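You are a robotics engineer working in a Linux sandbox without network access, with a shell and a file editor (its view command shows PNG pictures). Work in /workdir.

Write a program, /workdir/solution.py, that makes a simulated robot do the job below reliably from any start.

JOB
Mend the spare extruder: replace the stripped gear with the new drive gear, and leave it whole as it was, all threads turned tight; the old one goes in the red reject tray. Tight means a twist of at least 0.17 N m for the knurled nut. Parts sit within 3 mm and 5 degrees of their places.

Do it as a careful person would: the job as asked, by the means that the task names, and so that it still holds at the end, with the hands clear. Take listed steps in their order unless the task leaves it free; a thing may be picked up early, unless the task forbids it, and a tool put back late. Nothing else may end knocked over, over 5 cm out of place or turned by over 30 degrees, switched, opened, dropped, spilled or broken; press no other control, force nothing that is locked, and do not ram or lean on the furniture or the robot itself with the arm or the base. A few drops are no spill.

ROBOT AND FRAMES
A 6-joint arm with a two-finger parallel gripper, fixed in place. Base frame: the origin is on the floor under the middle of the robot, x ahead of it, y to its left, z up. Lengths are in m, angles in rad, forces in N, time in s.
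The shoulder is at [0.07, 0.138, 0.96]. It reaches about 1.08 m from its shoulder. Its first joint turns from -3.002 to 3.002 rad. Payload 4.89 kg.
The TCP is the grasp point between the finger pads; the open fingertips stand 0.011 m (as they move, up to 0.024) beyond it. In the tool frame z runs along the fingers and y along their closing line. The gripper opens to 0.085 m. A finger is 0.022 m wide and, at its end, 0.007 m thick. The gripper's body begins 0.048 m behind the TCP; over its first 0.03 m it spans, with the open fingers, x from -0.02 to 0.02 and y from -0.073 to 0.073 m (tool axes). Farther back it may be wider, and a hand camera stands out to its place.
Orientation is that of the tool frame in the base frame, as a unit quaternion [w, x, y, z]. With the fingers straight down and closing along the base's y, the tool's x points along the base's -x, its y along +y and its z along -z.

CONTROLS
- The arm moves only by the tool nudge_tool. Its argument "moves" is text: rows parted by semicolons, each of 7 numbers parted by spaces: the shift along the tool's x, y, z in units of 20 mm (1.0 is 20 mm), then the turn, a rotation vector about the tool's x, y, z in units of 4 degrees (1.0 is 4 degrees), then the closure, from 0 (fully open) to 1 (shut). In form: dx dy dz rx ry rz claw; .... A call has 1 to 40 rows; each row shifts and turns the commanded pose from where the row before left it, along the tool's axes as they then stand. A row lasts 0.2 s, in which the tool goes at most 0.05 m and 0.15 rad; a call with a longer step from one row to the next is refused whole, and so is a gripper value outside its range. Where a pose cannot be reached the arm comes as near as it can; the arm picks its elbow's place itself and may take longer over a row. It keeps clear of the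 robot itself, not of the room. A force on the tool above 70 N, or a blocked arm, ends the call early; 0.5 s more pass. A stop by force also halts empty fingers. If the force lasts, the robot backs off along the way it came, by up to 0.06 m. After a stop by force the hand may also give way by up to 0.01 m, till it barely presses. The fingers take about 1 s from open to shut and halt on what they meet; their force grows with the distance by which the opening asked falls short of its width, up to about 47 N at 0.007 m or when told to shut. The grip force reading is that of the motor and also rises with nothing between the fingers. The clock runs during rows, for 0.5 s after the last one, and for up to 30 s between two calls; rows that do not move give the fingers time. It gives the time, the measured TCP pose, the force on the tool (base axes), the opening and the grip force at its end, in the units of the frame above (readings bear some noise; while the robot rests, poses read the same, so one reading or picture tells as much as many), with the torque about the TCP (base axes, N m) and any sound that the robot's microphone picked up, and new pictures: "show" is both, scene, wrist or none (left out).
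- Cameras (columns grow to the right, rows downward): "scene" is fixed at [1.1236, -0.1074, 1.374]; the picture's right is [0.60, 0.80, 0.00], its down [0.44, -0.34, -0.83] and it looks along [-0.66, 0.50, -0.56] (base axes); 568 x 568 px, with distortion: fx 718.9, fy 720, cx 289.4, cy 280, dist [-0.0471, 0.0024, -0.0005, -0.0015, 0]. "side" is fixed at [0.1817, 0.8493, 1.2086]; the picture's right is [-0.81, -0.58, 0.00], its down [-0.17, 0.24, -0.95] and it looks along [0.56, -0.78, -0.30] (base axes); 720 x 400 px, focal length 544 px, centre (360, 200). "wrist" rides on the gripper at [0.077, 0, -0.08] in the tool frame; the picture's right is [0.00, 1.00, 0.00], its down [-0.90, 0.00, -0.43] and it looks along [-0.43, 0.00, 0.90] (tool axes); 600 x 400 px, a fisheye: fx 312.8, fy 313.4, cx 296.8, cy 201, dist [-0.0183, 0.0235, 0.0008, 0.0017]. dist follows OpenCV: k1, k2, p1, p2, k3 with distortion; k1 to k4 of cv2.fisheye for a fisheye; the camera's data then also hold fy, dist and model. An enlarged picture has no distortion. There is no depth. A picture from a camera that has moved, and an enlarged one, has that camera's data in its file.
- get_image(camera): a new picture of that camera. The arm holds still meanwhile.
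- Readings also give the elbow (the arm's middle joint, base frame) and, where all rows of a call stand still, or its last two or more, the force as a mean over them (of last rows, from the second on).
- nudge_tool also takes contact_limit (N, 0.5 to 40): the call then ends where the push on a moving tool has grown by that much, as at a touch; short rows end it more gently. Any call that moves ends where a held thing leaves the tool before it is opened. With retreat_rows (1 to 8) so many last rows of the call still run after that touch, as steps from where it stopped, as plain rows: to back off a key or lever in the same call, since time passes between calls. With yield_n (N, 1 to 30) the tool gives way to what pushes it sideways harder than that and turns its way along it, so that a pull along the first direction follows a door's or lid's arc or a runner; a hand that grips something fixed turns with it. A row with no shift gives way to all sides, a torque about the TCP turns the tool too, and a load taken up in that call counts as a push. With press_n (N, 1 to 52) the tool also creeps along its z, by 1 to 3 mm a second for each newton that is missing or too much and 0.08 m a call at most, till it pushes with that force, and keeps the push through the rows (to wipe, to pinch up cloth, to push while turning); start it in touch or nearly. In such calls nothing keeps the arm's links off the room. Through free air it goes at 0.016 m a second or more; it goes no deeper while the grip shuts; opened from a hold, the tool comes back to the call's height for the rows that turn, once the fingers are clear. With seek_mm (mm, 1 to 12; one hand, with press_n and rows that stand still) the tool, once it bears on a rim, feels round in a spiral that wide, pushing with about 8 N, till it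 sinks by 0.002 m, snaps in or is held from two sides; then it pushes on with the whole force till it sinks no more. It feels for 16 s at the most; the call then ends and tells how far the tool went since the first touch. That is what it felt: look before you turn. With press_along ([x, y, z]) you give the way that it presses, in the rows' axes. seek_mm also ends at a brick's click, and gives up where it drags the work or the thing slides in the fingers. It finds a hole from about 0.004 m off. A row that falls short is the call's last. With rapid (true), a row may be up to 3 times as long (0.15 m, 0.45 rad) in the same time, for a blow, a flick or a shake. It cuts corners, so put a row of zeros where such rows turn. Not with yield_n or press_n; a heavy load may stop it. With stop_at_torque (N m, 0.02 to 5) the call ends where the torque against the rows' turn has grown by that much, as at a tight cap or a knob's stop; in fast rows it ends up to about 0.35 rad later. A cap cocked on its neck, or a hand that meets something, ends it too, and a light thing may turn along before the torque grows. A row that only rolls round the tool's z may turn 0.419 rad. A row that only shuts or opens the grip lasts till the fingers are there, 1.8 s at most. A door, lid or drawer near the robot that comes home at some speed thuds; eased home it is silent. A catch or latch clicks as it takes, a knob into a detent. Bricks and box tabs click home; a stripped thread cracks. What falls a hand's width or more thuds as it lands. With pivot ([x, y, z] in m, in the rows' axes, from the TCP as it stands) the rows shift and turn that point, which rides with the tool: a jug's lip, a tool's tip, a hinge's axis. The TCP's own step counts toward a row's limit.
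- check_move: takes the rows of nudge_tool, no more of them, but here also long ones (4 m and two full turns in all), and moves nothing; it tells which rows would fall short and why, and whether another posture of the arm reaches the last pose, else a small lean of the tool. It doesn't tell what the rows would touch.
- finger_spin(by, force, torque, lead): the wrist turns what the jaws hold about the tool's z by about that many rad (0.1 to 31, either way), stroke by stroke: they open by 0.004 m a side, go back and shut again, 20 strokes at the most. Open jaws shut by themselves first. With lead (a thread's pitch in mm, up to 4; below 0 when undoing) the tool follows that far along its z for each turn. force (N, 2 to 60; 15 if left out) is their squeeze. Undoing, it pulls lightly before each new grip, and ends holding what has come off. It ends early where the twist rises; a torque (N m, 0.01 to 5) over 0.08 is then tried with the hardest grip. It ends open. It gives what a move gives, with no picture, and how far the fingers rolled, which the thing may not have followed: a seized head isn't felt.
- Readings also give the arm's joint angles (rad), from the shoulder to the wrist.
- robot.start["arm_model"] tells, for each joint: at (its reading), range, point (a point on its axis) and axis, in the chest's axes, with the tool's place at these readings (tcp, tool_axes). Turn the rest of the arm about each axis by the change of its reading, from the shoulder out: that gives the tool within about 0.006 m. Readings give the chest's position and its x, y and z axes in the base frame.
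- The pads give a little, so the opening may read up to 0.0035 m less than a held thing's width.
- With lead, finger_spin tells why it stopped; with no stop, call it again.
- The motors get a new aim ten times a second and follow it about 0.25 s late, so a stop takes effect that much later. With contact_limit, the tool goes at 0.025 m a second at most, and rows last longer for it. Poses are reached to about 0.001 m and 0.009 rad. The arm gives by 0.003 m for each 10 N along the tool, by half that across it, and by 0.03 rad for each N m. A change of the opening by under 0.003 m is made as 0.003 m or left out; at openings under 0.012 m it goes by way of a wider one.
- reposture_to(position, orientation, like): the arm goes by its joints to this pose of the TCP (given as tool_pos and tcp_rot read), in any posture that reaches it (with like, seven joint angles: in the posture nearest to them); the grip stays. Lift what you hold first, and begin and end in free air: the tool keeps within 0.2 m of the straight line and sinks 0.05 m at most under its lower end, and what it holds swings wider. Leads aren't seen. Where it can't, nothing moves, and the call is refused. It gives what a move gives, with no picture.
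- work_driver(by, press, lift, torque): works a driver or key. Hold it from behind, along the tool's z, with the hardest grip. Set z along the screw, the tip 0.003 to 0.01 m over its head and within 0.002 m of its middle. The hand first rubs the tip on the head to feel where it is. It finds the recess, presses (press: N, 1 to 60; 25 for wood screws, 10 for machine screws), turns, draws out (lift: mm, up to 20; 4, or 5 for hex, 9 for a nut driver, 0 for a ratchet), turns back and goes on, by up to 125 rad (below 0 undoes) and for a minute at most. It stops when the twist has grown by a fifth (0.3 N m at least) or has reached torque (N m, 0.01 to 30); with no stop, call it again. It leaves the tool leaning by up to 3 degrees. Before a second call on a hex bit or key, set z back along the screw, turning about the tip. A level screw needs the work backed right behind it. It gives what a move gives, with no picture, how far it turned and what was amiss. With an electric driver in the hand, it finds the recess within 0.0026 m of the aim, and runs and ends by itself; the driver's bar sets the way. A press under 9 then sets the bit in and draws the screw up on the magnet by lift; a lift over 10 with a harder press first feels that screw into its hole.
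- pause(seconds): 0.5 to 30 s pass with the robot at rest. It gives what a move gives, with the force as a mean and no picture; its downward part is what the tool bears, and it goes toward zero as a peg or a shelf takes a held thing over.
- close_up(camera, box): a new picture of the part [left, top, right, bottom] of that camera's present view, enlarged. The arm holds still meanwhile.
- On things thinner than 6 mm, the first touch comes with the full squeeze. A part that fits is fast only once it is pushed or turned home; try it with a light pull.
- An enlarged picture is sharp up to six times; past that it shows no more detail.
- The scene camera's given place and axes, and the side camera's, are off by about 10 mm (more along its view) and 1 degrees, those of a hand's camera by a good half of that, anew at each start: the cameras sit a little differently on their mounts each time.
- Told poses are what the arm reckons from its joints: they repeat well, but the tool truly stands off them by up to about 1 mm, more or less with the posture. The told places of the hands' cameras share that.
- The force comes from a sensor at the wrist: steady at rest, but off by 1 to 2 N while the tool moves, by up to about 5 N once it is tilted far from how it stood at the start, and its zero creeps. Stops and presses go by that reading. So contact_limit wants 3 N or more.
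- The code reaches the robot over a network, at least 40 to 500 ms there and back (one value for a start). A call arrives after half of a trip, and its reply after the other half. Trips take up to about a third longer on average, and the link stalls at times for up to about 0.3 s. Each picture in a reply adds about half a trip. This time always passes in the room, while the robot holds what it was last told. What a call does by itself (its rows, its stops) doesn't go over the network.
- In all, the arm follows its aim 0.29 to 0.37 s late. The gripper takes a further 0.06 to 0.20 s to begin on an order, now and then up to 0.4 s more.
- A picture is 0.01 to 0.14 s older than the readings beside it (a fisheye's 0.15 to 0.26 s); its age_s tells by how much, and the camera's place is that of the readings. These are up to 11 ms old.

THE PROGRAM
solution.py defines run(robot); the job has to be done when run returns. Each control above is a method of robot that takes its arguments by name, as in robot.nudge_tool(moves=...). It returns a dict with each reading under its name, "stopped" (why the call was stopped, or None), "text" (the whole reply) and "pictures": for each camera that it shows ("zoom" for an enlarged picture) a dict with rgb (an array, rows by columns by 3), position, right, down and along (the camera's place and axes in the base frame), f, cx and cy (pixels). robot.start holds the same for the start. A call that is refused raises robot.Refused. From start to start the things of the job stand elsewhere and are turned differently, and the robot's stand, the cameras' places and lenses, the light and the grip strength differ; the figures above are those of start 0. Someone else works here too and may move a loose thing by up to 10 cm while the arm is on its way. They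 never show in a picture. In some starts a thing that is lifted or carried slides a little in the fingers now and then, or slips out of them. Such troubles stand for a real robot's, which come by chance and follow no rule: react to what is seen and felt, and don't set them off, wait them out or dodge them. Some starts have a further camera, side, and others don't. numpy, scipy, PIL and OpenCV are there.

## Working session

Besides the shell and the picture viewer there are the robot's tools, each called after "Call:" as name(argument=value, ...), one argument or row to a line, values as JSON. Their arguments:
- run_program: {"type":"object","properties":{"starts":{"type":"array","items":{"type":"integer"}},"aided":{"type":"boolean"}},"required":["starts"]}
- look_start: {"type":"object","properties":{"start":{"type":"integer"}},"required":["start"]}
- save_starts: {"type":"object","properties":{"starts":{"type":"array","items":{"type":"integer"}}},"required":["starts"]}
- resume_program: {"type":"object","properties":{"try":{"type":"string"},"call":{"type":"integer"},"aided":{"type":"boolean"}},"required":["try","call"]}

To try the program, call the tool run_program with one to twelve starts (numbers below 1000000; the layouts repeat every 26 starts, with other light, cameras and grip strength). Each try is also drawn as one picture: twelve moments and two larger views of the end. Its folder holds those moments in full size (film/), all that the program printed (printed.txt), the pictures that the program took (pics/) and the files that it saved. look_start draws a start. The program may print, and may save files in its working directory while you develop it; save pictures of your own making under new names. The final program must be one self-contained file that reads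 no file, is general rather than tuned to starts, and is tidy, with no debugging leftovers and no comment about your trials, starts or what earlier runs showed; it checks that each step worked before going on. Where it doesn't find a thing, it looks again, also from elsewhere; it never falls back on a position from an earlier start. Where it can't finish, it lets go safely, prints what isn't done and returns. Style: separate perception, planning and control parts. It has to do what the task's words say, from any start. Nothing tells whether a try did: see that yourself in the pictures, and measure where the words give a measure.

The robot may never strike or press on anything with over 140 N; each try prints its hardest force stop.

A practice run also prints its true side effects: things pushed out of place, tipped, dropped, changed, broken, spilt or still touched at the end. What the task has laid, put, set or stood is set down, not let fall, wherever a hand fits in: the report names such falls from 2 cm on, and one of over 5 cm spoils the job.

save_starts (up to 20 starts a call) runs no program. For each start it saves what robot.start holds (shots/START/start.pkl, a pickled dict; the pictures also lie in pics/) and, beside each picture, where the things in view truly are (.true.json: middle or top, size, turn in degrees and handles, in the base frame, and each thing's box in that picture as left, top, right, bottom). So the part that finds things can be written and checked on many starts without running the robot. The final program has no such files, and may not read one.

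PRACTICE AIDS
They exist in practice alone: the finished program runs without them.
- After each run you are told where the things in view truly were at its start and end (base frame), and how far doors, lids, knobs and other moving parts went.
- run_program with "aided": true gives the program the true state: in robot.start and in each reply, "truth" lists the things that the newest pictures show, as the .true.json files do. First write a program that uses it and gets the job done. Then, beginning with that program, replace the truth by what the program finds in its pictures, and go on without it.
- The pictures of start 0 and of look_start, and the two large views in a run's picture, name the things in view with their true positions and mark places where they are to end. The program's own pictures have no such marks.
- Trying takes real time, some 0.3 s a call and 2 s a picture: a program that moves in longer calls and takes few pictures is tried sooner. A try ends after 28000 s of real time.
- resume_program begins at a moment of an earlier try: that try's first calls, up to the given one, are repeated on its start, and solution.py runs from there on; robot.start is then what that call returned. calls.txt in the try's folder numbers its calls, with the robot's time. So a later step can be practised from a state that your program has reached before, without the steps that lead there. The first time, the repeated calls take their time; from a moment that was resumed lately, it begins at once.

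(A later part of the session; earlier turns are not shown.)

```bash
cd /workdir; sed -n 320,620p src/f_job.py; cat src/z_dev.py; cat off.py lg.sh few.py build.py
```

```text
        hand, part = self.hand, self.hand.load
        pose = hand.measured.pose @ hand.hold
        hand.ease().jaws(hand.opening + JAW_PLAY).wait(1).run()
        hand.load = None
        self.note(part, pose)
        hand.to(backed_off(hand.aim), 0.01).wait().run()

    def lay_down(self, part, goals, base=None):
        """Set the held part down on one of the places that `goals(attitude)` offers; gives its height there."""
        hand = self.hand

        def plan(rise):
            _, attitude, fall = best_attitude(part.kind, hand.hold, hand.opening)
            places = [(cost, pose.shifted(UP * fall)) for cost, pose in goals(attitude)]
            return plan_placing(part, hand.hold, places, rise, hand.opening + JAW_PLAY, self.room, hand.aim.yaw), fall

        rise = 0.045 if base else 0.022
        if base:
            self.hover_over(base, lambda: self.travel(plan(rise)[0].shifted(UP * rise)))
        else:
            self.travel(plan(rise)[0].shifted(UP * rise))
        self.check_hold()
        aim, fall = plan(rise)
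        if norm(aim.p[:2] - hand.aim.p[:2]) > 0.005 or aim.angle_to(hand.aim) > 0.1:
            self.travel(aim.shifted(UP * rise))
        if not hand.feel(aim.shifted(UP * 0.004), 5, 3 * MM) and not hand.feel(aim.shifted(-UP * 0.012 * (not fall)), 4):
            return 0.0 if fall else -1.0
        return hand.measured.p[2] - aim.p[2]

    def lay_aside(self, part):
        """Set the held part down on bare bench, as upright as the grip allows."""
        hand, bench = self.hand, self.room.bench
        near = self.frame.pose(part.seat.p)
        for attempt in range(3):
            height = self.lay_down(part, lambda attitude: parking_goals(part, attitude, near, self.room))
            say('  laid', part.name, 'height %.1f' % (height / MM))  #DEV
            if -0.5 < height < 4 * MM or attempt == 2 and height > 0:
                self.let_go()
                if not (part.pose.tilt < 5 * DEG and self.confirm(part)):
                    self.find(part)
                return
            bench.bare &= ~bench.under((hand.measured.pose @ hand.hold)(part.shape.skin), 0.02)
            hand.by(UP * 0.025).run()
        raise Trouble(f"no level place for the {part.name}")

    def over_seat(self, part, yaw):
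        """Bring the held part just over its shaft or studs; gives the tool's aim for the seat."""
        hand, rise = self.hand, part.pin + 0.01

        def plan():
            seat = self.frame.pose @ part.seat
            goals = [(0, seat)] + ([] if part.kind.round else [(1, seat @ level(yaw=np.pi))])
            return plan_placing(part, hand.hold, goals, rise, hand.opening + 7 * MM, self.room, yaw)

        self.hover_over(self.frame, lambda: self.travel(plan().shifted(UP * rise)))
        if not self.check_hold():
            raise Trouble(f"the {part.name} is not seen clearly in the fingers")
        aim = plan()
        self.travel(aim.shifted(UP * rise))
        return aim

    # ---- the steps

    def parked(self, part):
        return part.pose and part.pose.tilt < 5 * DEG and abs(part.pose.p[2] - self.room.bench.z) < 2.5 * MM

    def take_off(self, part):
        for _ in range(5):
            if not part.pose:
                self.find(part)
            if self.parked(part):
                return
            if part in self.nuts and self.on_pin(part):
                self.unscrew(part)
            else:
                self.pick(part)
            self.lay_aside(part)
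        raise Trouble(f"the {part.name} does not stay upright on the bench")

    def in_tray(self, part):
        inside = self.tray.pose.inv(part.middle)
        return np.abs(inside[:2]).max() < 0.035 and inside[2] < 0.02

    def discard(self):
        gear = self.old_gear
        if not gear.pose:
            self.find(gear)
        if not self.in_tray(gear):
            self.pick(gear)
            height = self.lay_down(
                gear, lambda attitude: [(0, resting(gear, attitude, self.tray.pose(UP * TRAY_FLOOR * MM)))], self.tray)
            say('  in tray, height %.1f' % (height / MM))  #DEV
            if not -0.5 < height < 8 * MM:
                raise Trouble("the gear did not come down on the tray's floor")
            self.let_go()
            if not self.confirm(gear):
                self.find(gear)
        if not self.in_tray(gear):
            raise Trouble("the gear is not in the tray")

    def mount(self, part):
        """Slide a part down its shaft or studs. A gear that lands tooth on tooth is turned by a little."""
        hand = self.hand
        if not part.pose:
            self.find(part)
        if self.seated(part):
            return
        self.pick(part)
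        for attempt in range(5):
            if attempt == 0 or gap > part.pin - 6 * MM or not part.kind.round:
                aim = self.over_seat(part, hand.aim.yaw)
            else:
                axis = self.frame.pose.p
                hand.swing(0.4 * TOOTH_PITCH, axis).wait(1).run()
                aim = aim.turned(0.4 * TOOTH_PITCH, axis)
            hand.feel(aim.shifted(-UP * 4 * MM), 10, 2 * MM)
            gap = hand.measured.p[2] - aim.p[2]
            say('  gap %.1f' % (gap / MM))  #DEV
            if gap < 2 * MM:
                break
            meshing = part.kind.round and gap <= part.pin - 6 * MM
            hand.feel(aim.shifted(UP * (gap + 3 * MM if meshing else part.pin + 0.01)), 20, 3 * MM)
        else:
            hand.feel(aim.shifted(UP * (part.pin + 0.01)), 20, 3 * MM)
            raise Trouble(f"the {part.name} does not go home")
        self.let_go()
        self.find(part)
        say('  offset', np.round(self.offset(part).p / MM, 1), '%.1f' % (self.offset(part).tilt / DEG))  #DEV
        if not self.seated(part):
            raise Trouble(f"the {part.name} is not on its seat")

    # ---- threads

    def grip_nut(self, axis, tips, yaw):
        """Take a new grip on the nut on this axis, with the fingertips this far above the cover.

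        The open fingers are turned back higher up, over the blocks on the cover."""
        hand = self.hand
        aim = Aim(axis + UP * (tips + finger_reach(NUT_WIDTH)), yaw)
        clear = axis[2] + 0.0115 + finger_reach(NUT_OPENING) - hand.aim.p[2]
        hand.load = None
        hand.jaws(NUT_OPENING).by(UP * max(clear, 0)).roll(yaw - hand.aim.yaw).to(aim, 0.01)
        hand.squeeze(NUT_WIDTH)

    def stroke(self, axis, angle, turn, **guards):
        """Turn the gripped nut and follow its thread. Gives the axis, corrected by how the hand was drawn round."""
        hand, before = self.hand, self.hand.measured.p
        stopped = hand.by(UP * THREAD_PITCH * angle / (2 * np.pi)).roll(angle, turn).wait().run(**guards)
        if not stopped:
            axis = axis + 0.5 * ((before + hand.measured.p) / 2 - axis) * [1, 1, 0]
        return axis, stopped

    def over_nut(self, nut, low, high):
        """Hover over a nut on its stud; gives its axis at the seat, its height and the yaw for the strokes."""
        def approach():
            yaw = across_yaw(self.frame.pose, nut.seat, low, high)
            self.travel(nut_aim(self.frame.pose, nut.seat, 0.027, yaw), NUT_OPENING)
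            return yaw

        yaw = self.hover_over(nut, approach)
        height = self.offset(nut).p[2]
        return nut.pose.p - UP * height, max(height, 0), yaw

    def unscrew(self, nut):
        """Turn a nut till a light pull lifts it, and take it off the stud."""
        hand = self.hand
        axis, height, yaw = self.over_nut(nut, -165 * DEG, -15 * DEG)
        nut.pose = None
        for _ in range(20):
            self.grip_nut(axis, stroke_tips(height), yaw)
            axis, _ = self.stroke(axis, np.pi, 0.41)
            height = min(height + THREAD_PITCH / 2, THREAD_LENGTH)
            if height > THREAD_LENGTH - 1.2 * MM:
                nut.pose, before = level(axis + UP * height), hand.measured.p[2]
                self.take_load(nut)
                hand.load = None
                hand.by(UP * 2.5 * MM).wait(3).run()
                if hand.measured.p[2] - before > 1.4 * MM:
                    hand.load = nut
                    if not hand.feel(hand.aim.shifted(UP * 0.01), 8, 2 * MM):
                        return
                    hand.load = None
                hand.by(-UP * 2.5 * MM)
        raise Trouble(f"the {nut.name} does not come off")

    def start_thread(self, nut):
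        """Set the nut on its stud and give it the first half turn."""
        hand = self.hand
        self.pick(nut)
        aim = self.over_seat(nut, across_yaw(self.frame.pose, nut.seat, 15 * DEG, 165 * DEG))
        axis = self.frame.pose(nut.seat.p)
        hand.feel(aim.shifted(UP * (THREAD_LENGTH - 4 * MM)), 4)
        height = hand.measured.p[2] - aim.p[2]
        say('  nut met the stud at %.1f' % (height / MM))  #DEV
        if not THREAD_LENGTH - 2.5 * MM < height < nut.pin + 1.5 * MM:
            raise Trouble(f"the {nut.name} missed its stud")
        room_to_turn = min(np.pi, ROLL_RANGE + hand.aim.yaw - bearing(axis) - 0.35 * norm(aim.lean))
        hand.by(-UP * 1.5 * MM).swing(-room_to_turn, axis).wait().run(stop_at_torque=0.1)
        return axis, THREAD_LENGTH - THREAD_PITCH / 2

    def run_down(self, nut, axis, height):
        """Turn the nut on till it meets the cover."""
        yaw = across_yaw(self.frame.pose, nut.seat, 15 * DEG, 165 * DEG)
        for count in range(19):
            self.grip_nut(axis, stroke_tips(height), yaw)
            if count < 3:
                self.hand.by(-UP * MM)
            axis, stopped = self.stroke(axis, -np.pi, 0.3, stop_at_torque=0.08)
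            height = max(height - THREAD_PITCH / 2, 0)
            if stopped:
                say('  met the cover after', count + 1)  #DEV
                return axis
        raise Trouble(f"the {nut.name} does not take the thread")

    def tighten(self, nut, axis):
        """Twist the nut in short pushes till the wrist reads it tight."""
        hand = self.hand
        yaw = across_yaw(self.frame.pose, nut.seat, -110 * DEG, 110 * DEG) + 35 * DEG
        for turn in (2, 2, 4, 8, 12):
            self.grip_nut(axis, 3.3 * MM, yaw)
            twists_read = []
            for _ in range(8):
                hand.roll(-max(8, turn) * DEG, turn * DEG).run()
                twists_read.append(hand.reading["torque"][2])
                if len(twists_read) >= 3 and np.mean(twists_read[-3:]) >= TIGHT + 0.03:
                    break
            say('  twists', twists_read, hand.reading['finger_force'])  #DEV
            if np.mean(twists_read[-3:]) >= TIGHT:
                return
        raise Trouble(f"the {nut.name} does not get tight")

    def fasten(self, nut):
        if not nut.pose:
            self.find(nut)
        if self.on_pin(nut):
            axis, height, _ = self.over_nut(nut, 15 * DEG, 165 * DEG)
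            nut.pose = None
        else:
            axis, height = self.start_thread(nut)
        nut.hint = axis
        axis = self.run_down(nut, axis, height)
        self.tighten(nut, axis)
        self.hand.jaws(NUT_OPENING).by(UP * 0.03, 0.01).run()
        nut.pose = self.frame.pose @ nut.seat
        self.find(nut)
        say('  offset', np.round(self.offset(nut).p / MM, 1), '%.1f' % (self.offset(nut).tilt / DEG))  #DEV
        if self.on_pin(nut) and not self.seated(nut):
            self.unscrew(nut)
        if not self.seated(nut):
            raise Trouble(f"the {nut.name} did not come down on the cover")

    # ---- reach

    def slide(self, shift):
        """Slide the closed extruder over the bench by its cover."""
        hand = self.hand

        def approach():
            aim = plan_handle(self.frame.pose, shift, self.room, hand.aim.yaw)
            self.travel(backed_off(aim), 0.042)
            return self.frame.pose.inv @ aim.pose

        aim = self.hover_over(self.frame, approach)
        aim = Aim.of(self.frame.pose @ aim)
        if hand.feel(aim, 8, 4 * MM):
            raise Trouble("the fingers met something at the cover")
        hand.squeeze(28 * MM)
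        hand.feel(aim.shifted(shift + 2 * MM * unit(shift)), 25, 5 * MM)
        moved = (hand.measured.p - aim.p) * [1, 1, 0]
        hand.by((hand.measured.p - hand.aim.p) * [1, 1, 0]).jaws(0.042).by(UP * HOVER, 0.01).wait().run()
        self.slid += moved
        self.note(self.frame, self.frame.pose.shifted(moved))
        if not self.confirm(self.frame):
            self.find(self.frame)

    def bring_near(self):
        for _ in range(3):
            shift = plan_slide(self.frame, [nut.seat for nut in self.nuts], self.riders, self.room)
            say('  slide', shift)  #DEV
            if shift is None:
                return
            self.slide(shift)
        raise Trouble("the extruder does not slide")

    def put_back(self):
        if norm(self.slid) > 0.01:
            self.slide(-self.slid)
        if norm(self.slid) > 0.01:
            raise Trouble("the extruder does not slide back")


def run(robot):
    robot = Logged(robot)  #DEV
    Job(robot).run()


import pickle as _pickle, os as _os
_LOG = {'robot': None, 'views': [], 'truth': None, 'n': 0, 'calls': 0}
NAMES = {'extruder': 'spare extruder', 'reject tray': 'red reject tray', 'first knurled nut': 'knurled nut', 'second knurled nut': 'knurled nut'}
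class Logged:
    def __init__(s, robot):
        s._r = robot; s.start = robot.start; s.Refused = robot.Refused; s.last = robot.start; _LOG['robot'] = s
    def __getattr__(s, name):
        def call(**k):
            o = getattr(s._r, name)(**k); _LOG['calls'] += 1
            if 'tool_pos' in o: s.last = o
            for l in o['text'].split('\n'):
                if 'heard' in l: say('  HEARD', [x for x in l.split('|') if 'heard' in x])
            if o.get('pictures'):
                _LOG['truth'] = o.get('truth')
                for cam, p in o['pictures'].items():
                    _LOG['views'].append(dict(call=_LOG['calls'], cam=cam, pic={a: b for a, b in p.items() if a != 'rgb'}, tool={a: s.last[a] for a in ('tool_pos', 'tcp_rot', 'gripper_width')}, truth=o.get('truth')))
                _pickle.dump(_LOG['views'], open('views.pkl', 'wb'))
            return o
        return call
def say(*a, low=0, truth=None):
    r = _LOG['robot']; extra = ''
    if truth:
        part, pose, view, others = truth
        T = [t for t in _LOG['truth'] or [] if t['name'] == NAMES.get(part.name, part.name)]
        c = pose(part.shape.middle)
        if T:
            t = min(T, key=lambda t: norm(np.array(t.get('centre', t.get('top'))) - c))
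            extra = 'true-seen %s tilt %s yaw %s' % (np.round((np.array(t.get('centre', t.get('top'))) - c) / MM, 1), t.get('tilt'), t.get('yaw'))
        im = np.ascontiguousarray(view.rgb).copy(); X, Tn = view.visible(part.shape, pose, others)
        if len(X) > 3:
            N, res, w = view.edges_near(X, Tn, 0.8 * MM)
            for u, rr, gg in zip(view.project(X), res, w): cv2.circle(im, tuple(int(k) for k in np.round(u * 16)), 20, (0, 255, 0) if abs(rr) < 0.3 * MM and gg > 0.4 else (255, 0, 255), -1, cv2.LINE_AA, 4)
        cv2.putText(im, '%d %s %s' % (_LOG['calls'], a[0].strip(), a[-1]), (5, 22), 0, 0.7, (0, 0, 255), 2)
        cv2.imwrite('fit%03d.jpg' % _LOG['calls'], im[..., ::-1])
    with open('log.txt', 'a') as f: _print('[%d %s]' % (_LOG['calls'], r.last['time_s'] if r else ''), *a, extra, file=f)
import builtins as _b
_print = _b.print
def print(*a):
    _print('[%d]' % _LOG['calls'], *[str(x)[:110] for x in a], flush=True); say('PRINT', *a)

_run = Job.run
def _run_and_dump(self):
    try: _run(self)
    finally:
        if self.room: _pickle.dump(dict(mount=(self.camera.mount.R, self.camera.mount.p), poses={p.name: (p.pose.R, p.pose.p) for p in self.parts if p.pose}, bench=self.room.bench.__dict__), open('state.pkl', 'wb'))
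Job.run = _run_and_dump
"""offline helpers"""
import pickle, glob, sys, time, os
import lib
from lib import *
lib.say = lambda *a, **k: None
import builtins; print = builtins.print
def toolpose(t):
    w,x,y,z=t['tcp_rot']; return Pose(Rotation.from_quat([x,y,z,w]).as_matrix(), np.array(t['tool_pos']))
def load(run, mount=None):
    """call number -> View"""
    V=pickle.load(open(f'{run}/views.pkl','rb')); files=sorted(f for f in glob.glob(f'{run}/pics/*.png') if not os.path.basename(f).startswith('000'))
    assert len(files)==len(V),(len(files),len(V))
    class D(dict):
        def __missing__(s,k):
            i=[v['call'] for v in V].index(k); v=V[i]
            pic=dict(v['pic'],rgb=np.ascontiguousarray(cv2.imread(files[i])[...,::-1]))
            s[k]=View(pic,mount or level(),toolpose(v['tool']),v['tool']['gripper_width']); s[k].truth=v['truth']; return s[k]
    d=D(); d.calls=[v['call'] for v in V]; d.cams=[v['cam'] for v in V]; return d
def state(run):
    st=pickle.load(open(f'{run}/state.pkl','rb')); b=Bench.__new__(Bench); b.__dict__=st['bench']
    return Pose(*st['mount']), {k:Pose(*v) for k,v in st['poses'].items()}, b
def overlay(view,shape,pose,others=(),text=''):
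    im=np.ascontiguousarray(view.rgb).copy(); X,Tn=view.visible(shape,pose,others)
    if len(X)>3:
        N,res,w=view.edges_near(X,Tn,0.8*MM)
        for u,rr,gg in zip(view.project(X),res,w): cv2.circle(im,tuple(int(k) for k in np.round(u*16)),20,(0,255,0) if abs(rr)<0.3*MM and gg>0.4 else (255,0,255),-1,cv2.LINE_AA,4)
    cv2.putText(im,text,(5,22),0,0.7,(0,0,255),2); return im
def sheet(ims,cols,h,out='v/m.png'):
    ims=[cv2.resize(i,(int(i.shape[1]*h/i.shape[0]),h),interpolation=cv2.INTER_AREA) for i in ims]; w=max(i.shape[1] for i in ims)
    rows=(len(ims)+cols-1)//cols; S=np.zeros((rows*h,cols*w,3),np.uint8)
    for k,i in enumerate(ims): S[k//cols*h:k//cols*h+h,k%cols*w:k%cols*w+i.shape[1]]=i
    cv2.imwrite(out,S[...,::-1])
def truth(view,name):
    return [t for t in view.truth if t['name']==name]
#!/bin/bash
# lg.sh run from to [all]
awk -F'[][ ]' -v a=$2 -v b=$3 '$2>=a && $2<=b' runs/$1/log.txt | { if [ -z "$4" ]; then grep -v '     run '; else cat; fi; } | sed -E 's/stopped in row ([0-9]+): the force on the tool changed.*/STOP force r\1/; s/stopped in row ([0-9]+): the torque.*/STOP torque r\1/; s/contact_limit/cl/; s/stop_at_torque/st/; s/knurled //; s/  +/ /g' | cut -c1-200
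TRIES = 3
import sys,re
dev='final' not in sys.argv
s=''.join(open(f'/workdir/src/{n}.py').read() for n in('a_geometry','c_perception','d_planning','e_control','f_job'))
if dev:
    s+=open('/workdir/src/z_dev.py').read()
    for a in sys.argv[1:]:
        if a.endswith('.py'): s+='\n'+open(a).read()
else: s=''.join(l for l in s.splitlines(True) if not l.rstrip().endswith('#DEV'))
out='/workdir/lib.py' if 'lib' in sys.argv else '/workdir/solution.py'
open(out,'w').write(s); compile(s,out,'exec'); print(out,len(s.splitlines()),'lines')
```

```bash
cd /workdir; ./lg.sh 024_start19 225 335 | head -70; echo; ./lg.sh 024_start19 250 262 all
```

```text
[238 664.2] met the cover after 11 
[247 682.5] twists [0.1, 0.19, 0.23, 0.22, 0.18, 0.2, 0.25, 0.24] 41.7 
[253 692.3] roll 0 tilt 2 0.71 114 
[253 692.3] roll 180 tilt 178 0.52 81 
[253 692.3] find first nut [0.871 0.217 0.916] [0.8688 0.2173 0.9086] tilt 2.1 0.71 true-seen [ 0.5 -0.5 0.4] tilt 0 yaw 166.0
[253 692.3] offset [-0.7 -1.5 0.1] 2.1 
[253 692.3] == fit and tighten the second nut 
[257 700.2] confirm second nut [-1.4 -1.4 0. ] 0.83 true-seen [1. 0.1 1.9] tilt 0 yaw -88.0
[257 700.2] grasp second nut w 0.024 cost 0.00 lean 0 yaw -150 
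[258 702.8] PRINT While trying to fit and tighten the second nut: the fingers met something at the second knurled nut 
[269 723.3] roll 0 tilt 2 0.71 111 
[269 723.3] roll 180 tilt 178 0.51 80 
[269 723.3] find second nut [0.828 0.267 0.826] [0.8273 0.2682 0.8193] tilt 2.1 0.71 true-seen [-0.2 -0. 0.7] tilt 0 yaw -88.0
[273 729.5] confirm second nut [-0.3 0.1 0. ] 0.71 true-seen [ 0.1 -0.1 0.7] tilt 0 yaw -88.0
[273 729.5] grasp second nut w 0.024 cost 0.00 lean 2 yaw -90 
[279 746.7] confirm extruder [-0.4 0.8 0. ] 0.64 true-seen [-3.3 -2.3 0.4] tilt 0 yaw -61.0
[280 746.7] in hand: firm [ 0.13 -0.42 -0. ] 0.62 slid [-0.32 -0.46 0.5 ] tip -1.1 0.64 
[280 746.7] hold second nut 0.62 true-seen [-0.2 -0.1 1.2] tilt 2 yaw 121.0
[282 753.4] nut met the stud at 5.9 
[307 873.2] met the cover after 12 
[313 886.6] twists [0.11, 0.13, 0.21, 0.21, 0.3] 42.0 
[319 896.4] roll 0 tilt 2 0.71 112 
[319 896.4] roll 180 tilt 178 0.53 81 
[319 896.4] find second nut [0.927 0.113 0.916] [0.9242 0.1096 0.9082] tilt 1.8 0.71 true-seen [-0. 0.3 0.8] tilt 0 yaw 96.0
[319 896.4] offset [ 1.3 -3.9 -0.3] 1.8 
[319 896.4] PRINT While trying to fit and tighten the second nut: the second knurled nut did not come down on the cover 
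[324 906.0] confirm second nut [-0. 0.2 0. ] 0.73 true-seen [-0. 0.2 0.8] tilt 0 yaw 96.0
[324 906.0] grasp second nut w 0.024 cost 0.00 lean 2 yaw -105 
[329 917.0] PRINT While trying to fit and tighten the second nut: the second knurled nut is stuck 
[331 923.1] PRINT Not done: fit and tighten the second nut; slide the extruder back to its place 

[250 688.6] run 3 688.6 [0.8705, 0.2173, 0.9707] e [-0. -0.1 -0.2] yaw -91.3 F [-0.5, 0.4, -0.2] Tz -0.03 w 0.0852 0.1 
[252 692.3] run 10 692.3 [0.8707, 0.2174, 0.9709] e [ 0.2 0. -0. ] yaw -151.5 F [-0.3, 0.4, 0.1] Tz -0.02 w 0.0852 0.1 
[253 692.3] roll 0 tilt 2 0.71 114 
[253 692.3] roll 180 tilt 178 0.52 81 
[253 692.3] find first nut [0.871 0.217 0.916] [0.8688 0.2173 0.9086] tilt 2.1 0.71 true-seen [ 0.5 -0.5 0.4] tilt 0 yaw 166.0
[253 692.3] offset [-0.7 -1.5 0.1] 2.1 
[253 692.3] == fit and tighten the second nut 
[254 695.3] run 1 695.3 [0.8707, 0.2174, 0.9709] e [ 0.2 0. -0. ] yaw -151.4 F [-0.2, 0.5, 0.1] Tz -0.03 w 0.0343 0.0 
[255 698.6] run 11 698.6 [0.8268, 0.2702, 0.8786] e [-0.5 1.3 4.2] yaw -149.7 F [-3.0, 5.6, 8.9] Tz 0.08 w 0.0343 0.1 
[256 700.2] run 3 700.2 [0.8267, 0.2708, 0.8779] e [-0.6 1.9 3.5] yaw -149.8 F [-4.5, 10.3, 15.0] Tz 0.19 w 0.034 0.0 
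[257 700.2] confirm second nut [-1.4 -1.4 0. ] 0.83 true-seen [1. 0.1 1.9] tilt 0 yaw -88.0
[257 700.2] grasp second nut w 0.024 cost 0.00 lean 0 yaw -150 
[258 702.8] run 8 {'cl': 8} 702.8 [0.8268, 0.2725, 0.8701] e [ 0.8 4.8 25.7] yaw -149.9 F [-2.2, 3.3, -0.1] Tz 0.0 w 0.034 0.1 STOP force r5
[258 702.8] PRINT While trying to fit and tighten the second nut: the fingers met something at the second knurled nut 
[259 704.8] run 5 704.8 [0.8267, 0.2727, 0.8706] e [-0.4 3.9 0.4] yaw -149.9 F [-2.7, 3.3, 0.1] Tz 0.0 w 0.034 0.1 
[260 707.3] run 7 {'cl': 15} 707.3 [0.8262, 0.2725, 0.9018] e [-0.9 3.9 1.6] yaw -149.9 F [-0.4, 0.1, 0.0] Tz -0.03 w 0.0343 0.0 
[261 709.3] run 1 709.3 [0.8262, 0.2725, 0.9016] e [-0.9 3.9 1.4] yaw -149.9 F [-0.4, 0.2, -0.1] Tz -0.03 w 0.0852 0.1 
[262 714.4] run 20 714.4 [0.826, 0.2676, 1.0197] e [-0. -0.3 0.2] yaw -35.6 F [-0.2, 0.2, -0.1] Tz -0.02 w 0.0852 0.0 
```

```bash
cd /workdir; for s in 15 16 17 18 19 20 21 22 23; do echo "== $s"; grep -h "twists\|met the cover\|met the stud" runs/024_start$s/log.txt | cut -c1-150; done
```

```text
== 15
[204 455.5]   nut met the stud at 4.6 
[227 555.9]   met the cover after 11 
[232 565.4]   twists [0.09, 0.16, 0.23, 0.28] 36.6 
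[252 603.5]   nut met the stud at 5.5 
[277 708.4]   met the cover after 12 
[281 717.2]   twists [0.2, 0.31, 0.26] 36.1 
== 16
[206 533.4]   nut met the stud at 5.3 
[229 645.8]   met the cover after 11 
[234 656.9]   twists [0.1, 0.21, 0.27, 0.31] 45.0 
[253 699.5]   nut met the stud at 6.0 
[276 803.7]   met the cover after 11 
[281 814.6]   twists [0.14, 0.18, 0.22, 0.26] 44.9 
== 17
[226 519.2]   nut met the stud at 4.3 
[251 622.2]   met the cover after 12 
[256 633.0]   twists [0.13, 0.24, 0.23, 0.23] 34.0 
[275 671.7]   nut met the stud at 4.6 
[278 685.8]   met the cover after 1 
[287 703.3]   twists [0.04, 0.04, 0.04, 0.04, 0.04, 0.04, 0.04, 0.04] 33.6 
[296 720.4]   twists [0.05, 0.04, 0.04, 0.03, 0.04, 0.04, 0.04, 0.05] 33.7 
[305 734.1]   twists [0.04, 0.04, 0.05, 0.03, 0.04, 0.04, 0.04, 0.04] 33.8 
[314 747.0]   twists [0.04, 0.03, 0.02, 0.04, 0.03, 0.05, 0.03, 0.03] 33.7 
[323 759.9]   twists [0.04, 0.04, 0.04, 0.03, 0.03, 0.03, 0.04, 0.55] 33.5 
[365 848.8]   nut met the stud at 4.7 
[388 948.9]   met the cover after 11 
[394 960.5]   twists [0.11, 0.18, 0.27, 0.19, 0.21] 33.8 
== 18
[202 445.8]   nut met the stud at 4.5 
[227 558.0]   met the cover after 12 
[231 566.5]   twists [0.14, 0.26, 0.38] 47.0 
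[253 607.5]   nut met the stud at 4.6 
[276 712.7]   met the cover after 11 
[281 722.4]   twists [0.09, 0.22, 0.26, 0.2] 46.4 
== 19
[215 555.6]   nut met the stud at 4.6 
[238 664.2]   met the cover after 11 
[247 682.5]   twists [0.1, 0.19, 0.23, 0.22, 0.18, 0.2, 0.25, 0.24] 41.7 
[282 753.4]   nut met the stud at 5.9 
[307 873.2]   met the cover after 12 
[313 886.6]   twists [0.11, 0.13, 0.21, 0.21, 0.3] 42.0 
== 20
[211 460.6]   nut met the stud at 4.6 
[236 563.0]   met the cover after 12 
[242 574.9]   twists [0.17, 0.2, 0.24, 0.21, 0.24] 43.0 
[261 611.1]   nut met the stud at 4.7 
[286 721.3]   met the cover after 12 
[295 736.9]   twists [0.09, 0.22, 0.14, 0.27, 0.17, 0.21, 0.19, 0.25] 42.9 
== 21
[199 450.6]   nut met the stud at 6.4 
[224 560.6]   met the cover after 12 
[229 570.8]   twists [0.09, 0.23, 0.26, 0.19] 47.0 
[291 725.5]   nut met the stud at 5.1 
[316 839.0]   met the cover after 12 
[321 849.4]   twists [0.14, 0.21, 0.24, 0.31] 46.5 
[358 912.8]   nut met the stud at 5.9 
[361 927.0]   met the cover after 1 
[370 943.2]   twists [0.02, 0.04, 0.03, 0.02, 0.04, 0.02, 0.04, 0.06] 46.7 
[379 959.7]   twists [0.02, 0.03, 0.03, 0.02, 0.0, 0.04, 0.03, 0.04] 47.0 
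[388 973.5]   twists [0.05, 0.03, 0.03, 0.03, 0.02, 0.02, 0.04, 0.01] 46.5 
[397 984.8]   twists [0.01, 0.03, 0.02, 0.04, 0.04, 0.03, 0.02, 0.05] 47.2 
[406 997.2]   twists [0.01, 0.05, 0.03, 0.03, 0.03, 0.03, 0.17, 0.64] 46.2 
[452 1085.1]   nut met the stud at 5.1 
[455 1097.9]   met the cover after 1 
[464 1114.2]   twists [0.04, 0.02, 0.02, 0.03, 0.03, 0.02, 0.02, 0.01] 46.8 
[473 1130.3]   twists [0.05, 0.05, 0.03, 0.03, 0.05, 0.03, 0.04, 0.03] 46.9 
[482 1142.9]   twists [0.02, 0.0, -0.01, 0.04, 0.0, 0.03, 0.03, 0.02] 46.9 
[491 1154.1]   twists [0.03, 0.0, 0.04, 0.02, 0.03, 0.01, 0.02, 0.04] 46.7 
[500 1166.2]   twists [0.02, 0.03, 0.03, 0.03, 0.03, 0.02, 0.04, 0.21] 46.8 
== 22
[207 540.2]   nut met the stud at 5.1 
[230 649.9]   met the cover after 11 
[239 671.5]   twists [0.1, 0.06, 0.11, 0.25, 0.16, 0.2, 0.05, 0.29] 34.8 
[244 683.7]   twists [0.13, 0.2, 0.25, 0.29] 34.3 
[283 762.4]   nut met the stud at 5.3 
[308 877.9]   met the cover after 12 
[313 889.9]   twists [0.13, 0.24, 0.24, 0.24] 34.5 
== 23
[241 552.5]   nut met the stud at 4.9 
[264 655.3]   met the cover after 11 
[272 669.8]   twists [0.07, 0.19, 0.18, 0.23, 0.14, 0.25, 0.32] 45.5 
[293 709.4]   nut met the stud at 4.6 
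[316 818.4]   met the cover after 11 
[321 828.0]   twists [0.08, 0.19, 0.31, 0.24] 46.3 
```

```bash
cd /workdir; ./lg.sh 024_start19 281 318 all | sed -E 's/\{.st.: 0.08\}//' | cut -c1-130
```

```text
[281 749.7] run 3 749.7 [0.926, 0.1133, 0.9535] e [-0.2 -0. 0.3] yaw 118.5 F [0.0, 0.4, 0.1] Tz -0.01 w 0.024 41.3 
[282 753.4] run 16 {'cl': 4} 753.4 [0.9265, 0.1133, 0.9409] e [ 0.3 -0. 3.4] yaw 118.5 F [0.9, 0.1, 0.5] Tz -0.01 w 0.024 42.0 STO
[282 753.4] nut met the stud at 5.9 
[283 760.9] run 26 {'st': 0.1} 760.9 [0.9271, 0.1115, 0.9402] e [-0.7 -0.4 0.8] yaw -61.4 F [3.6, -0.1, 2.8] Tz -0.02 w 0.024 42.0
[284 766.3] run 13 766.3 [0.9264, 0.1127, 0.9409] e [-0.6 0.1 0.6] yaw 118.6 F [3.0, 1.4, 1.2] Tz 0.0 w 0.024 41.6 
[285 770.9] run 15  770.9 [0.927, 0.112, 0.9404] e [-0. -0.6 1.6] yaw -61.2 F [4.2, -0.1, 4.0] Tz -0.03 w 0.024 41.9 
[286 776.1] run 13 776.1 [0.9263, 0.1126, 0.9398] e [-0.6 0.1 0. ] yaw 118.9 F [2.0, 1.3, 0.2] Tz -0.02 w 0.024 41.5 
[287 780.5] run 15  780.5 [0.9269, 0.1118, 0.9393] e [ 0. -0.7 1. ] yaw -61.3 F [2.7, -0.7, 2.7] Tz -0.01 w 0.024 42.1 
[288 785.6] run 13 785.6 [0.9265, 0.1124, 0.9396] e [-0.2 0.1 0.4] yaw 118.9 F [2.3, 1.1, 0.6] Tz -0.01 w 0.024 41.7 
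[289 790.4] run 15  790.4 [0.9268, 0.1118, 0.9389] e [ 0.1 -0.5 1.1] yaw -61.1 F [3.5, 0.3, 1.7] Tz 0.01 w 0.024 41.0 
[290 795.7] run 13 795.7 [0.9261, 0.1128, 0.9394] e [-0.6 0.6 0.4] yaw 118.8 F [4.9, 1.8, 0.3] Tz -0.03 w 0.024 41.9 
[291 800.7] run 14  800.7 [0.9263, 0.1109, 0.9389] e [-0.4 -1.3 0.3] yaw -61.1 F [3.6, -2.8, 0.5] Tz -0.03 w 0.0236 41.8 
[292 805.7] run 13 805.7 [0.9258, 0.1119, 0.9389] e [-0.6 -0.1 -0.1] yaw 118.9 F [1.3, 1.0, 0.6] Tz 0.02 w 0.0236 42.3 
[293 809.5] run 14  809.5 [0.9258, 0.1103, 0.9381] e [-0.6 -1.7 -0.4] yaw -61.0 F [0.8, -3.1, 0.5] Tz 0.03 w 0.0236 41.9 
[294 814.2] run 13 814.2 [0.9252, 0.1111, 0.9389] e [-0.9 -0.5 -0.1] yaw 119.1 F [1.9, 1.1, 0.5] Tz 0.01 w 0.0236 41.6 
[295 818.0] run 14  818.0 [0.9256, 0.1107, 0.9385] e [-0.5 -0.9 -0. ] yaw -61.1 F [3.6, -0.2, 0.6] Tz 0.01 w 0.0236 41.7 
[296 823.0] run 13 823.0 [0.9249, 0.1114, 0.9397] e [-0.9 0.2 0.7] yaw 119.2 F [2.2, 1.3, 1.3] Tz 0.02 w 0.0236 41.8 
[297 826.8] run 14  826.8 [0.9254, 0.1101, 0.9392] e [-0.4 -1.1 0.7] yaw -61.0 F [3.5, -1.8, 2.8] Tz 0.02 w 0.0236 41.5 
[298 832.1] run 13 832.1 [0.9248, 0.1106, 0.9395] e [-0.7 -0.4 0.5] yaw 119.1 F [2.9, 0.4, 1.2] Tz 0.01 w 0.0236 42.0 
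[299 836.8] run 14  836.8 [0.9249, 0.1105, 0.939] e [-0.6 -0.5 0.4] yaw -61.1 F [5.4, 0.0, 2.4] Tz -0.01 w 0.0236 41.7 
[300 842.2] run 13 842.2 [0.9247, 0.1106, 0.9392] e [-0.5 -0.2 0.2] yaw 119.2 F [3.3, 1.4, 0.4] Tz -0.01 w 0.0236 41.5 
[301 846.9] run 14  846.9 [0.9249, 0.1104, 0.9389] e [-0.3 -0.4 0.3] yaw -61.1 F [4.5, -1.2, 1.4] Tz 0.0 w 0.0236 41.6 
[302 852.7] run 13 852.7 [0.9242, 0.1111, 0.9394] e [-0.8 0.5 0.4] yaw 119.1 F [3.7, 1.2, 0.6] Tz 0.0 w 0.0236 41.9 
[303 856.5] run 14  856.5 [0.9249, 0.1093, 0.9388] e [-0.1 -1.3 0.2] yaw -61.0 F [3.7, -2.8, 0.3] Tz 0.01 w 0.0236 42.1 
[304 861.6] run 13 861.6 [0.924, 0.1103, 0.9395] e [-0.8 -0.1 0.5] yaw 119.0 F [-0.3, 0.4, 0.6] Tz 0.0 w 0.0236 42.1 
[305 866.7] run 14  866.7 [0.9246, 0.1097, 0.9389] e [-0.2 -0.7 0.3] yaw -60.9 F [4.2, 0.3, 1.2] Tz 0.0 w 0.0236 41.6 
[306 871.7] run 13 871.7 [0.924, 0.1102, 0.9398] e [-0.5 -0. 0.8] yaw 119.3 F [2.1, 1.1, 0.9] Tz 0.01 w 0.0236 41.9 
[307 873.2] run 14  873.2 [0.924, 0.1102, 0.9397] e [-0.5 -0. 1.1] yaw 112.7 F [0.2, -0.4, 0.2] Tz -0.08 w 0.0236 41.7 STOP torque
[307 873.2] met the cover after 12 
[308 877.4] run 11 877.4 [0.9242, 0.11, 0.9366] e [-0.3 -0.2 0.6] yaw -26.2 F [-1.6, -2.4, 1.1] Tz -0.03 w 0.024 41.9 
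[309 879.3] run 4 879.3 [0.9242, 0.11, 0.9365] e [-0.3 -0.2 0.5] yaw -34.1 F [-0.1, 0.0, 0.5] Tz 0.11 w 0.024 41.8 
[310 881.1] run 4 881.1 [0.9242, 0.11, 0.9365] e [-0.3 -0.2 0.5] yaw -41.7 F [-1.7, -0.9, 1.2] Tz 0.13 w 0.024 41.5 
[311 882.9] run 4 882.9 [0.9242, 0.1101, 0.9365] e [-0.3 -0.1 0.5] yaw -49.8 F [-0.5, 0.1, 0.3] Tz 0.21 w 0.024 41.3 
[312 884.7] run 4 884.7 [0.9242, 0.1102, 0.9365] e [-0.3 -0. 0.5] yaw -57.8 F [-0.7, -0.3, 0.5] Tz 0.21 w 0.0236 41.8 
[313 886.6] run 4 886.6 [0.9242, 0.1103, 0.9365] e [-0.3 0.1 0.5] yaw -65.6 F [0.0, 0.2, 0.1] Tz 0.3 w 0.024 42.0 
[313 886.6] twists [0.11, 0.13, 0.21, 0.21, 0.3] 42.0 
[314 889.0] run 5 889.0 [0.925, 0.1102, 0.9656] e [ 0.5 -0. -0.4] yaw -66.1 F [-0.6, 0.1, 0.0] Tz -0.02 w 0.0316 0.1 
[315 891.1] run 1 891.1 [0.9246, 0.1103, 0.9662] e [0.1 0.1 0.1] yaw -66.1 F [-0.4, 0.1, -0.1] Tz -0.02 w 0.0852 0.0 
[316 892.7] run 3 892.7 [0.9273, 0.1127, 0.9706] e [ 0.2 0.1 -0.3] yaw -66.6 F [0.0, -0.6, -0.2] Tz -0.02 w 0.0852 0.0 
[318 896.4] run 10 896.4 [0.9272, 0.1128, 0.9706] e [ 0.1 0.2 -0.3] yaw -126.4 F [-0.5, -0.2, 0.2] Tz -0.01 w 0.0852 0.1 
```

```bash
cd /workdir; ./lg.sh 024_start17 271 281 all | cut -c1-170;  ./lg.sh 024_start17 322 346 all | cut -c1-170
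```

```text
[271 664.3] confirm extruder [-0.7 0.3 0. ] 0.66 true-seen [-1. -2.9 0.3] tilt 0 yaw -38.0
[272 664.3] in hand: firm [-0.62 0.14 -0. ] 0.80 slid [-0.32 0.14 -0.32] tip 1.0 0.80 
[272 664.3] hold second nut 0.80 true-seen [ 1.3 -0.8 1.8] tilt 0 yaw 30.0
[273 666.5] run 3 666.5 [0.8842, 0.0973, 0.9519] e [-0.7 -0.5 -0.6] yaw 142.7 F [-0.7, 0.1, 0.2] Tz 0.02 w 0.0235 34.2 
[274 668.0] run 3 668.0 [0.8853, 0.0975, 0.953] e [ 0.4 -0.3 0.5] yaw 142.7 F [-0.7, 0.1, 0.2] Tz 0.01 w 0.0235 33.9 
[275 671.7] run 16 {'cl': 4} 671.7 [0.8851, 0.098, 0.9389] e [0.2 0.2 2.1] yaw 142.7 F [-1.0, 0.1, 0.6] Tz -0.01 w 0.0235 33.7 STOP force r16
[275 671.7] nut met the stud at 4.6 
[276 678.3] run 26 {'st': 0.1} 678.3 [0.8855, 0.0975, 0.9384] e [ 1.7 -0.7 1. ] yaw -37.6 F [5.4, -2.5, 3.3] Tz 0.0 w 0.0235 34.1 
[277 683.8] run 13 683.8 [0.8838, 0.0987, 0.9411] e [-0.5 0.7 0.8] yaw 142.7 F [-1.8, -1.1, 0.3] Tz 0.02 w 0.0235 33.8 
[278 685.8] run 15 {'st': 0.08} 685.8 [0.8851, 0.0989, 0.9421] e [0.8 0.9 3.3] yaw 93.0 F [-0.8, -0.5, 0.8] Tz 0.03 w 0.0235 33.7 STOP torque r7
[278 685.8] met the cover after 1 
[279 689.7] run 10 689.7 [0.8842, 0.0978, 0.9355] e [-0.1 -0.2 -0.6] yaw -0.5 F [0.5, -2.0, 1.1] Tz 0.03 w 0.0235 34.0 
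[280 691.3] run 4 691.3 [0.8842, 0.0979, 0.9355] e [-0.1 -0.1 -0.6] yaw -8.5 F [-0.3, 0.0, 0.7] Tz 0.04 w 0.0235 33.6 
[281 693.1] run 4 693.1 [0.8843, 0.098, 0.9355] e [-0. -0. -0.6] yaw -16.6 F [-0.3, 0.5, 0.6] Tz 0.04 w 0.0235 34.3 
[322 758.6] run 2 758.6 [0.885, 0.0983, 0.9351] e [ 0.7 0.3 -1. ] yaw -84.7 F [3.7, 1.9, 0.5] Tz 0.04 w 0.0239 33.7 
[323 759.9] run 2 759.9 [0.885, 0.0962, 0.9353] e [ 0.7 -1.8 -0.8] yaw -95.8 F [3.0, -3.7, 0.2] Tz 0.55 w 0.0235 33.5 
[323 759.9] twists [0.04, 0.04, 0.04, 0.03, 0.03, 0.03, 0.04, 0.55] 33.5 
[324 762.3] run 5 762.3 [0.8845, 0.0982, 0.9653] e [ 0.2 0.2 -0.8] yaw -96.5 F [-0.8, 0.6, 0.2] Tz -0.02 w 0.0315 0.1 
[325 764.2] run 1 764.2 [0.8845, 0.0983, 0.9653] e [ 0.2 0.3 -0.8] yaw -96.5 F [-0.6, 0.6, 0.2] Tz -0.01 w 0.0848 0.1 
[326 765.6] run 3 765.6 [0.8845, 0.0984, 0.9703] e [ 0. 0.3 -0.7] yaw -98.6 F [-0.6, 0.7, 0.1] Tz 0.0 w 0.0848 0.0 
[327 767.2] run 3 767.2 [0.8848, 0.0973, 0.9714] e [ 0.3 -0.8 0.4] yaw -98.6 F [-0.5, 0.9, 0.3] Tz 0.0 w 0.0848 0.1 
[329 770.4] run 10 770.4 [0.8839, 0.0981, 0.9716] e [-0.6 0. 0.6] yaw -158.4 F [-0.5, 0.7, 0.2] Tz -0.01 w 0.0853 0.0 
[330 771.8] run 3 771.8 [0.8839, 0.098, 0.9705] e [-0.6 -0.1 -0.5] yaw -158.4 F [-0.6, 0.1, 0.4] Tz 0.0 w 0.0848 0.1 
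[331 771.8] roll 0 tilt 2 0.76 123 
[331 771.8] roll 180 tilt 178 0.52 84 
[331 771.8] find second nut [0.884 0.098 0.916] [0.8854 0.0972 0.9122] tilt 2.0 0.76 true-seen [-0.2 -0.3 0.8] tilt 0 yaw 163.0
[331 771.8] offset [1.3 0. 3.6] 2.0 
[332 774.1] run 1 774.1 [0.8843, 0.0981, 0.9705] e [-0.2 0. -0.5] yaw -158.4 F [-0.6, 0.4, 0.2] Tz 0.01 w 0.0313 0.0 
[333 778.6] run 18 778.6 [0.8842, 0.0983, 0.9598] e [-0.1 0.3 -0. ] yaw -37.7 F [-0.7, 0.4, 0.5] Tz 0.01 w 0.0313 0.1 
[334 780.0] run 3 780.0 [0.8844, 0.0983, 0.9601] e [0.1 0.3 0.3] yaw -37.4 F [-0.7, 0.3, 0.6] Tz 0.02 w 0.0313 0.0 
[335 780.0] confirm second nut [0.6 0.5 0. ] 0.76 true-seen [-0.8 -0.8 0.8] tilt 0 yaw 163.0
[336 783.4] run 7 783.4 [0.8858, 0.0972, 0.9398] e [-0.2 -0.6 0.7] yaw -37.4 F [-1.0, 0.2, 0.7] Tz 0.03 w 0.0239 33.8 
[337 786.5] run 11 786.5 [0.885, 0.0979, 0.9404] e [-1. 0.1 0.8] yaw 142.9 F [-5.6, 1.7, 2.8] Tz -0.02 w 0.0239 33.3 
[338 791.5] run 13 791.5 [0.8856, 0.0977, 0.9391] e [-0.1 0. -0. ] yaw -37.4 F [-2.6, -1.3, 0.8] Tz 0.01 w 0.0235 33.5 
[339 794.5] run 11 794.5 [0.8853, 0.0977, 0.9396] e [-0.4 0. -0. ] yaw 142.7 F [-4.4, 0.0, 0.3] Tz -0.01 w 0.0235 33.5 
[340 799.6] run 13 799.6 [0.8856, 0.0974, 0.9395] e [ 0. -0.3 0.4] yaw -37.3 F [-2.0, -1.2, 0.5] Tz 0.03 w 0.0235 34.1 
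[341 802.6] run 11 802.6 [0.8849, 0.0977, 0.94] e [-0.7 0. 0.4] yaw 142.6 F [-5.5, -0.8, 1.2] Tz -0.01 w 0.0235 33.6 
[342 807.5] run 13 807.5 [0.8853, 0.0975, 0.9396] e [-0.1 -0.1 0.2] yaw -37.6 F [-1.5, -0.6, 0.5] Tz 0.01 w 0.0235 33.7 
[343 810.5] run 11 810.5 [0.8853, 0.0977, 0.9399] e [-0.1 0.1 -0. ] yaw 142.6 F [-0.4, -0.2, 0.4] Tz 0.0 w 0.0235 33.4 
[344 812.1] run 4 812.1 [0.8856, 0.0977, 0.9425] e [0.2 0.1 0.1] yaw 142.6 F [-0.5, -0.2, 0.3] Tz 0.0 w 0.0235 34.2 
[345 814.2] run 6 {'cl': 8} 814.2 [0.8854, 0.0976, 0.9526] e [-0. -0. 0.2] yaw 142.6 F [-0.7, 0.6, 0.0] Tz -0.02 w 0.0235 34.0 
[345 814.2] PRINT While trying to fit and tighten the second nut: the second knurled nut did not come down on the cover 
[346 816.4] run 7 {'cl': 15} 816.4 [0.8854, 0.0978, 0.983] e [-0. 0.2 0.6] yaw 142.6 F [-0.8, 0.9, 0.3] Tz -0.01 w 0.0235 33.7 
```

```bash
cd /workdir; grep -n "tips\|0.0063\|6.3\|block" asm.py disasm*.py eng0.py hand0.py | head -40; ./lg.sh 024_start21 246 272 all | cut -c1-150 | head -60
```

```text
[246 607.7] run 11 607.7 [0.6989, 0.3239, 0.9395] e [-0.2 -0.1 0.7] yaw 128.3 F [-0.5, 0.4, 0.6] Tz 0.02 w 0.0237 46.3 
[247 612.6] run 13 612.6 [0.699, 0.3241, 0.9388] e [0. 0.1 0.5] yaw -51.8 F [-0.9, -0.5, 0.3] Tz -0.01 w 0.0237 47.0 
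[248 615.6] run 11 615.6 [0.6989, 0.324, 0.9393] e [-0.1 0. 0.5] yaw 128.6 F [-0.3, 0.1, 0.4] Tz 0.05 w 0.0237 46.7 
[249 620.2] run 13 620.2 [0.6989, 0.324, 0.9387] e [-0.1 -0. 0.4] yaw -51.8 F [-1.5, -0.4, 0.3] Tz -0.01 w 0.0237 47.2 
[250 623.1] run 11 623.1 [0.699, 0.3239, 0.9392] e [ 0. -0.1 0.4] yaw 128.2 F [0.1, 0.2, 0.4] Tz 0.03 w 0.0237 47.0 
[251 627.4] run 13 627.4 [0.6989, 0.324, 0.9388] e [-0.1 0. 0.5] yaw -51.8 F [0.6, 0.8, 0.3] Tz 0.0 w 0.0237 46.6 
[252 630.4] run 11 630.4 [0.6988, 0.324, 0.9393] e [-0.2 0. 0.5] yaw 128.4 F [-0.2, -0.3, -0.4] Tz 0.03 w 0.0237 46.4 
[253 635.0] run 13 635.0 [0.6989, 0.324, 0.9384] e [-0. 0. 0.1] yaw -51.8 F [-1.0, -0.1, 0.3] Tz 0.01 w 0.024 46.7 
[254 637.9] run 11 637.9 [0.6988, 0.324, 0.939] e [-0.1 0. 0.2] yaw 128.3 F [-0.4, -0.2, 0.0] Tz 0.04 w 0.024 47.0 
[255 642.5] run 13 642.5 [0.6989, 0.3241, 0.9388] e [0. 0.1 0.5] yaw -51.7 F [-0.4, 0.3, 0.2] Tz 0.01 w 0.024 46.3 
[256 645.5] run 11 645.5 [0.6989, 0.3239, 0.9393] e [ 0. -0.1 0.5] yaw 128.3 F [-0.6, 0.2, 0.8] Tz 0.02 w 0.024 47.1 
[257 650.0] run 13 650.0 [0.6989, 0.324, 0.939] e [0. 0. 0.7] yaw -51.6 F [-1.5, -0.3, 0.9] Tz 0.01 w 0.024 47.2 
[258 653.0] run 11 653.0 [0.6988, 0.3239, 0.9393] e [-0.1 -0.1 0.5] yaw 128.4 F [-0.5, 0.6, 0.2] Tz 0.04 w 0.024 46.6 
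[259 657.7] run 13 657.7 [0.699, 0.3239, 0.9391] e [ 0.1 -0.1 0.7] yaw -51.8 F [-0.5, -0.4, 0.8] Tz -0.04 w 0.024 46.9 
[260 660.7] run 11 660.7 [0.6988, 0.3239, 0.9396] e [-0.1 -0.1 0.7] yaw 128.3 F [-0.9, 0.1, 0.4] Tz 0.04 w 0.024 46.6 
[261 662.3] run 4 662.3 [0.6988, 0.3239, 0.9396] e [-0.1 -0.1 -1.8] yaw 128.3 F [-1.0, 0.0, -5.0] Tz 0.05 w 0.024 46.8 
[262 667.0] run 14 667.0 [0.6989, 0.324, 0.9389] e [ 0. 0.1 -0. ] yaw -51.7 F [-0.6, 0.8, 0.8] Tz -0.02 w 0.024 46.9 
[263 670.0] run 11 670.0 [0.6988, 0.3238, 0.9394] e [-0.1 -0.1 -0. ] yaw 128.6 F [-0.8, 0.4, 0.5] Tz 0.0 w 0.024 47.1 
[264 671.5] run 4 671.5 [0.6989, 0.3238, 0.9395] e [ 0. -0.1 -2.4] yaw 128.4 F [-1.0, 0.1, -8.5] Tz 0.01 w 0.024 47.0 
[265 676.0] run 14 676.0 [0.699, 0.324, 0.9402] e [0.1 0.1 0.8] yaw -51.6 F [0.7, 1.4, 1.3] Tz 0.03 w 0.024 47.0 
[266 679.0] run 11 679.0 [0.6989, 0.3241, 0.9407] e [0. 0.2 0.8] yaw 128.4 F [0.1, 0.0, 0.4] Tz 0.01 w 0.024 46.9 
[267 680.6] run 4 680.6 [0.6989, 0.3241, 0.9407] e [ 0. 0.2 -1.7] yaw 128.4 F [-0.2, -0.5, -5.2] Tz 0.02 w 0.024 47.4 
[268 685.1] run 14 685.1 [0.6989, 0.3241, 0.9404] e [-0. 0.1 0.5] yaw -51.8 F [-0.8, 0.4, 0.0] Tz 0.0 w 0.024 47.0 
[269 688.1] run 11 688.1 [0.6988, 0.3241, 0.9405] e [-0.1 0.1 0.1] yaw 128.6 F [-0.8, 0.6, 0.7] Tz 0.01 w 0.024 46.7 
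[270 689.7] run 4 689.7 [0.6989, 0.324, 0.9435] e [-0. 0. 0.6] yaw 128.6 F [-0.8, 0.0, -0.2] Tz 0.02 w 0.024 46.0 
[271 691.6] run 6 {'cl': 8} 691.6 [0.6993, 0.3243, 0.9537] e [0.4 0.3 0.8] yaw 128.6 F [-0.7, 0.1, -0.1] Tz 0.0 w 0.024 47.2 
[271 691.6] PRINT While trying to fit and tighten the first nut: the first knurled nut did not come down on the cover 
[272 693.8] run 7 {'cl': 15} 693.8 [0.6988, 0.3243, 0.984] e [-0.1 0.3 1.1] yaw 128.6 F [-0.9, -0.2, -0.2] Tz 0.01 w 0.024 47.2 
```

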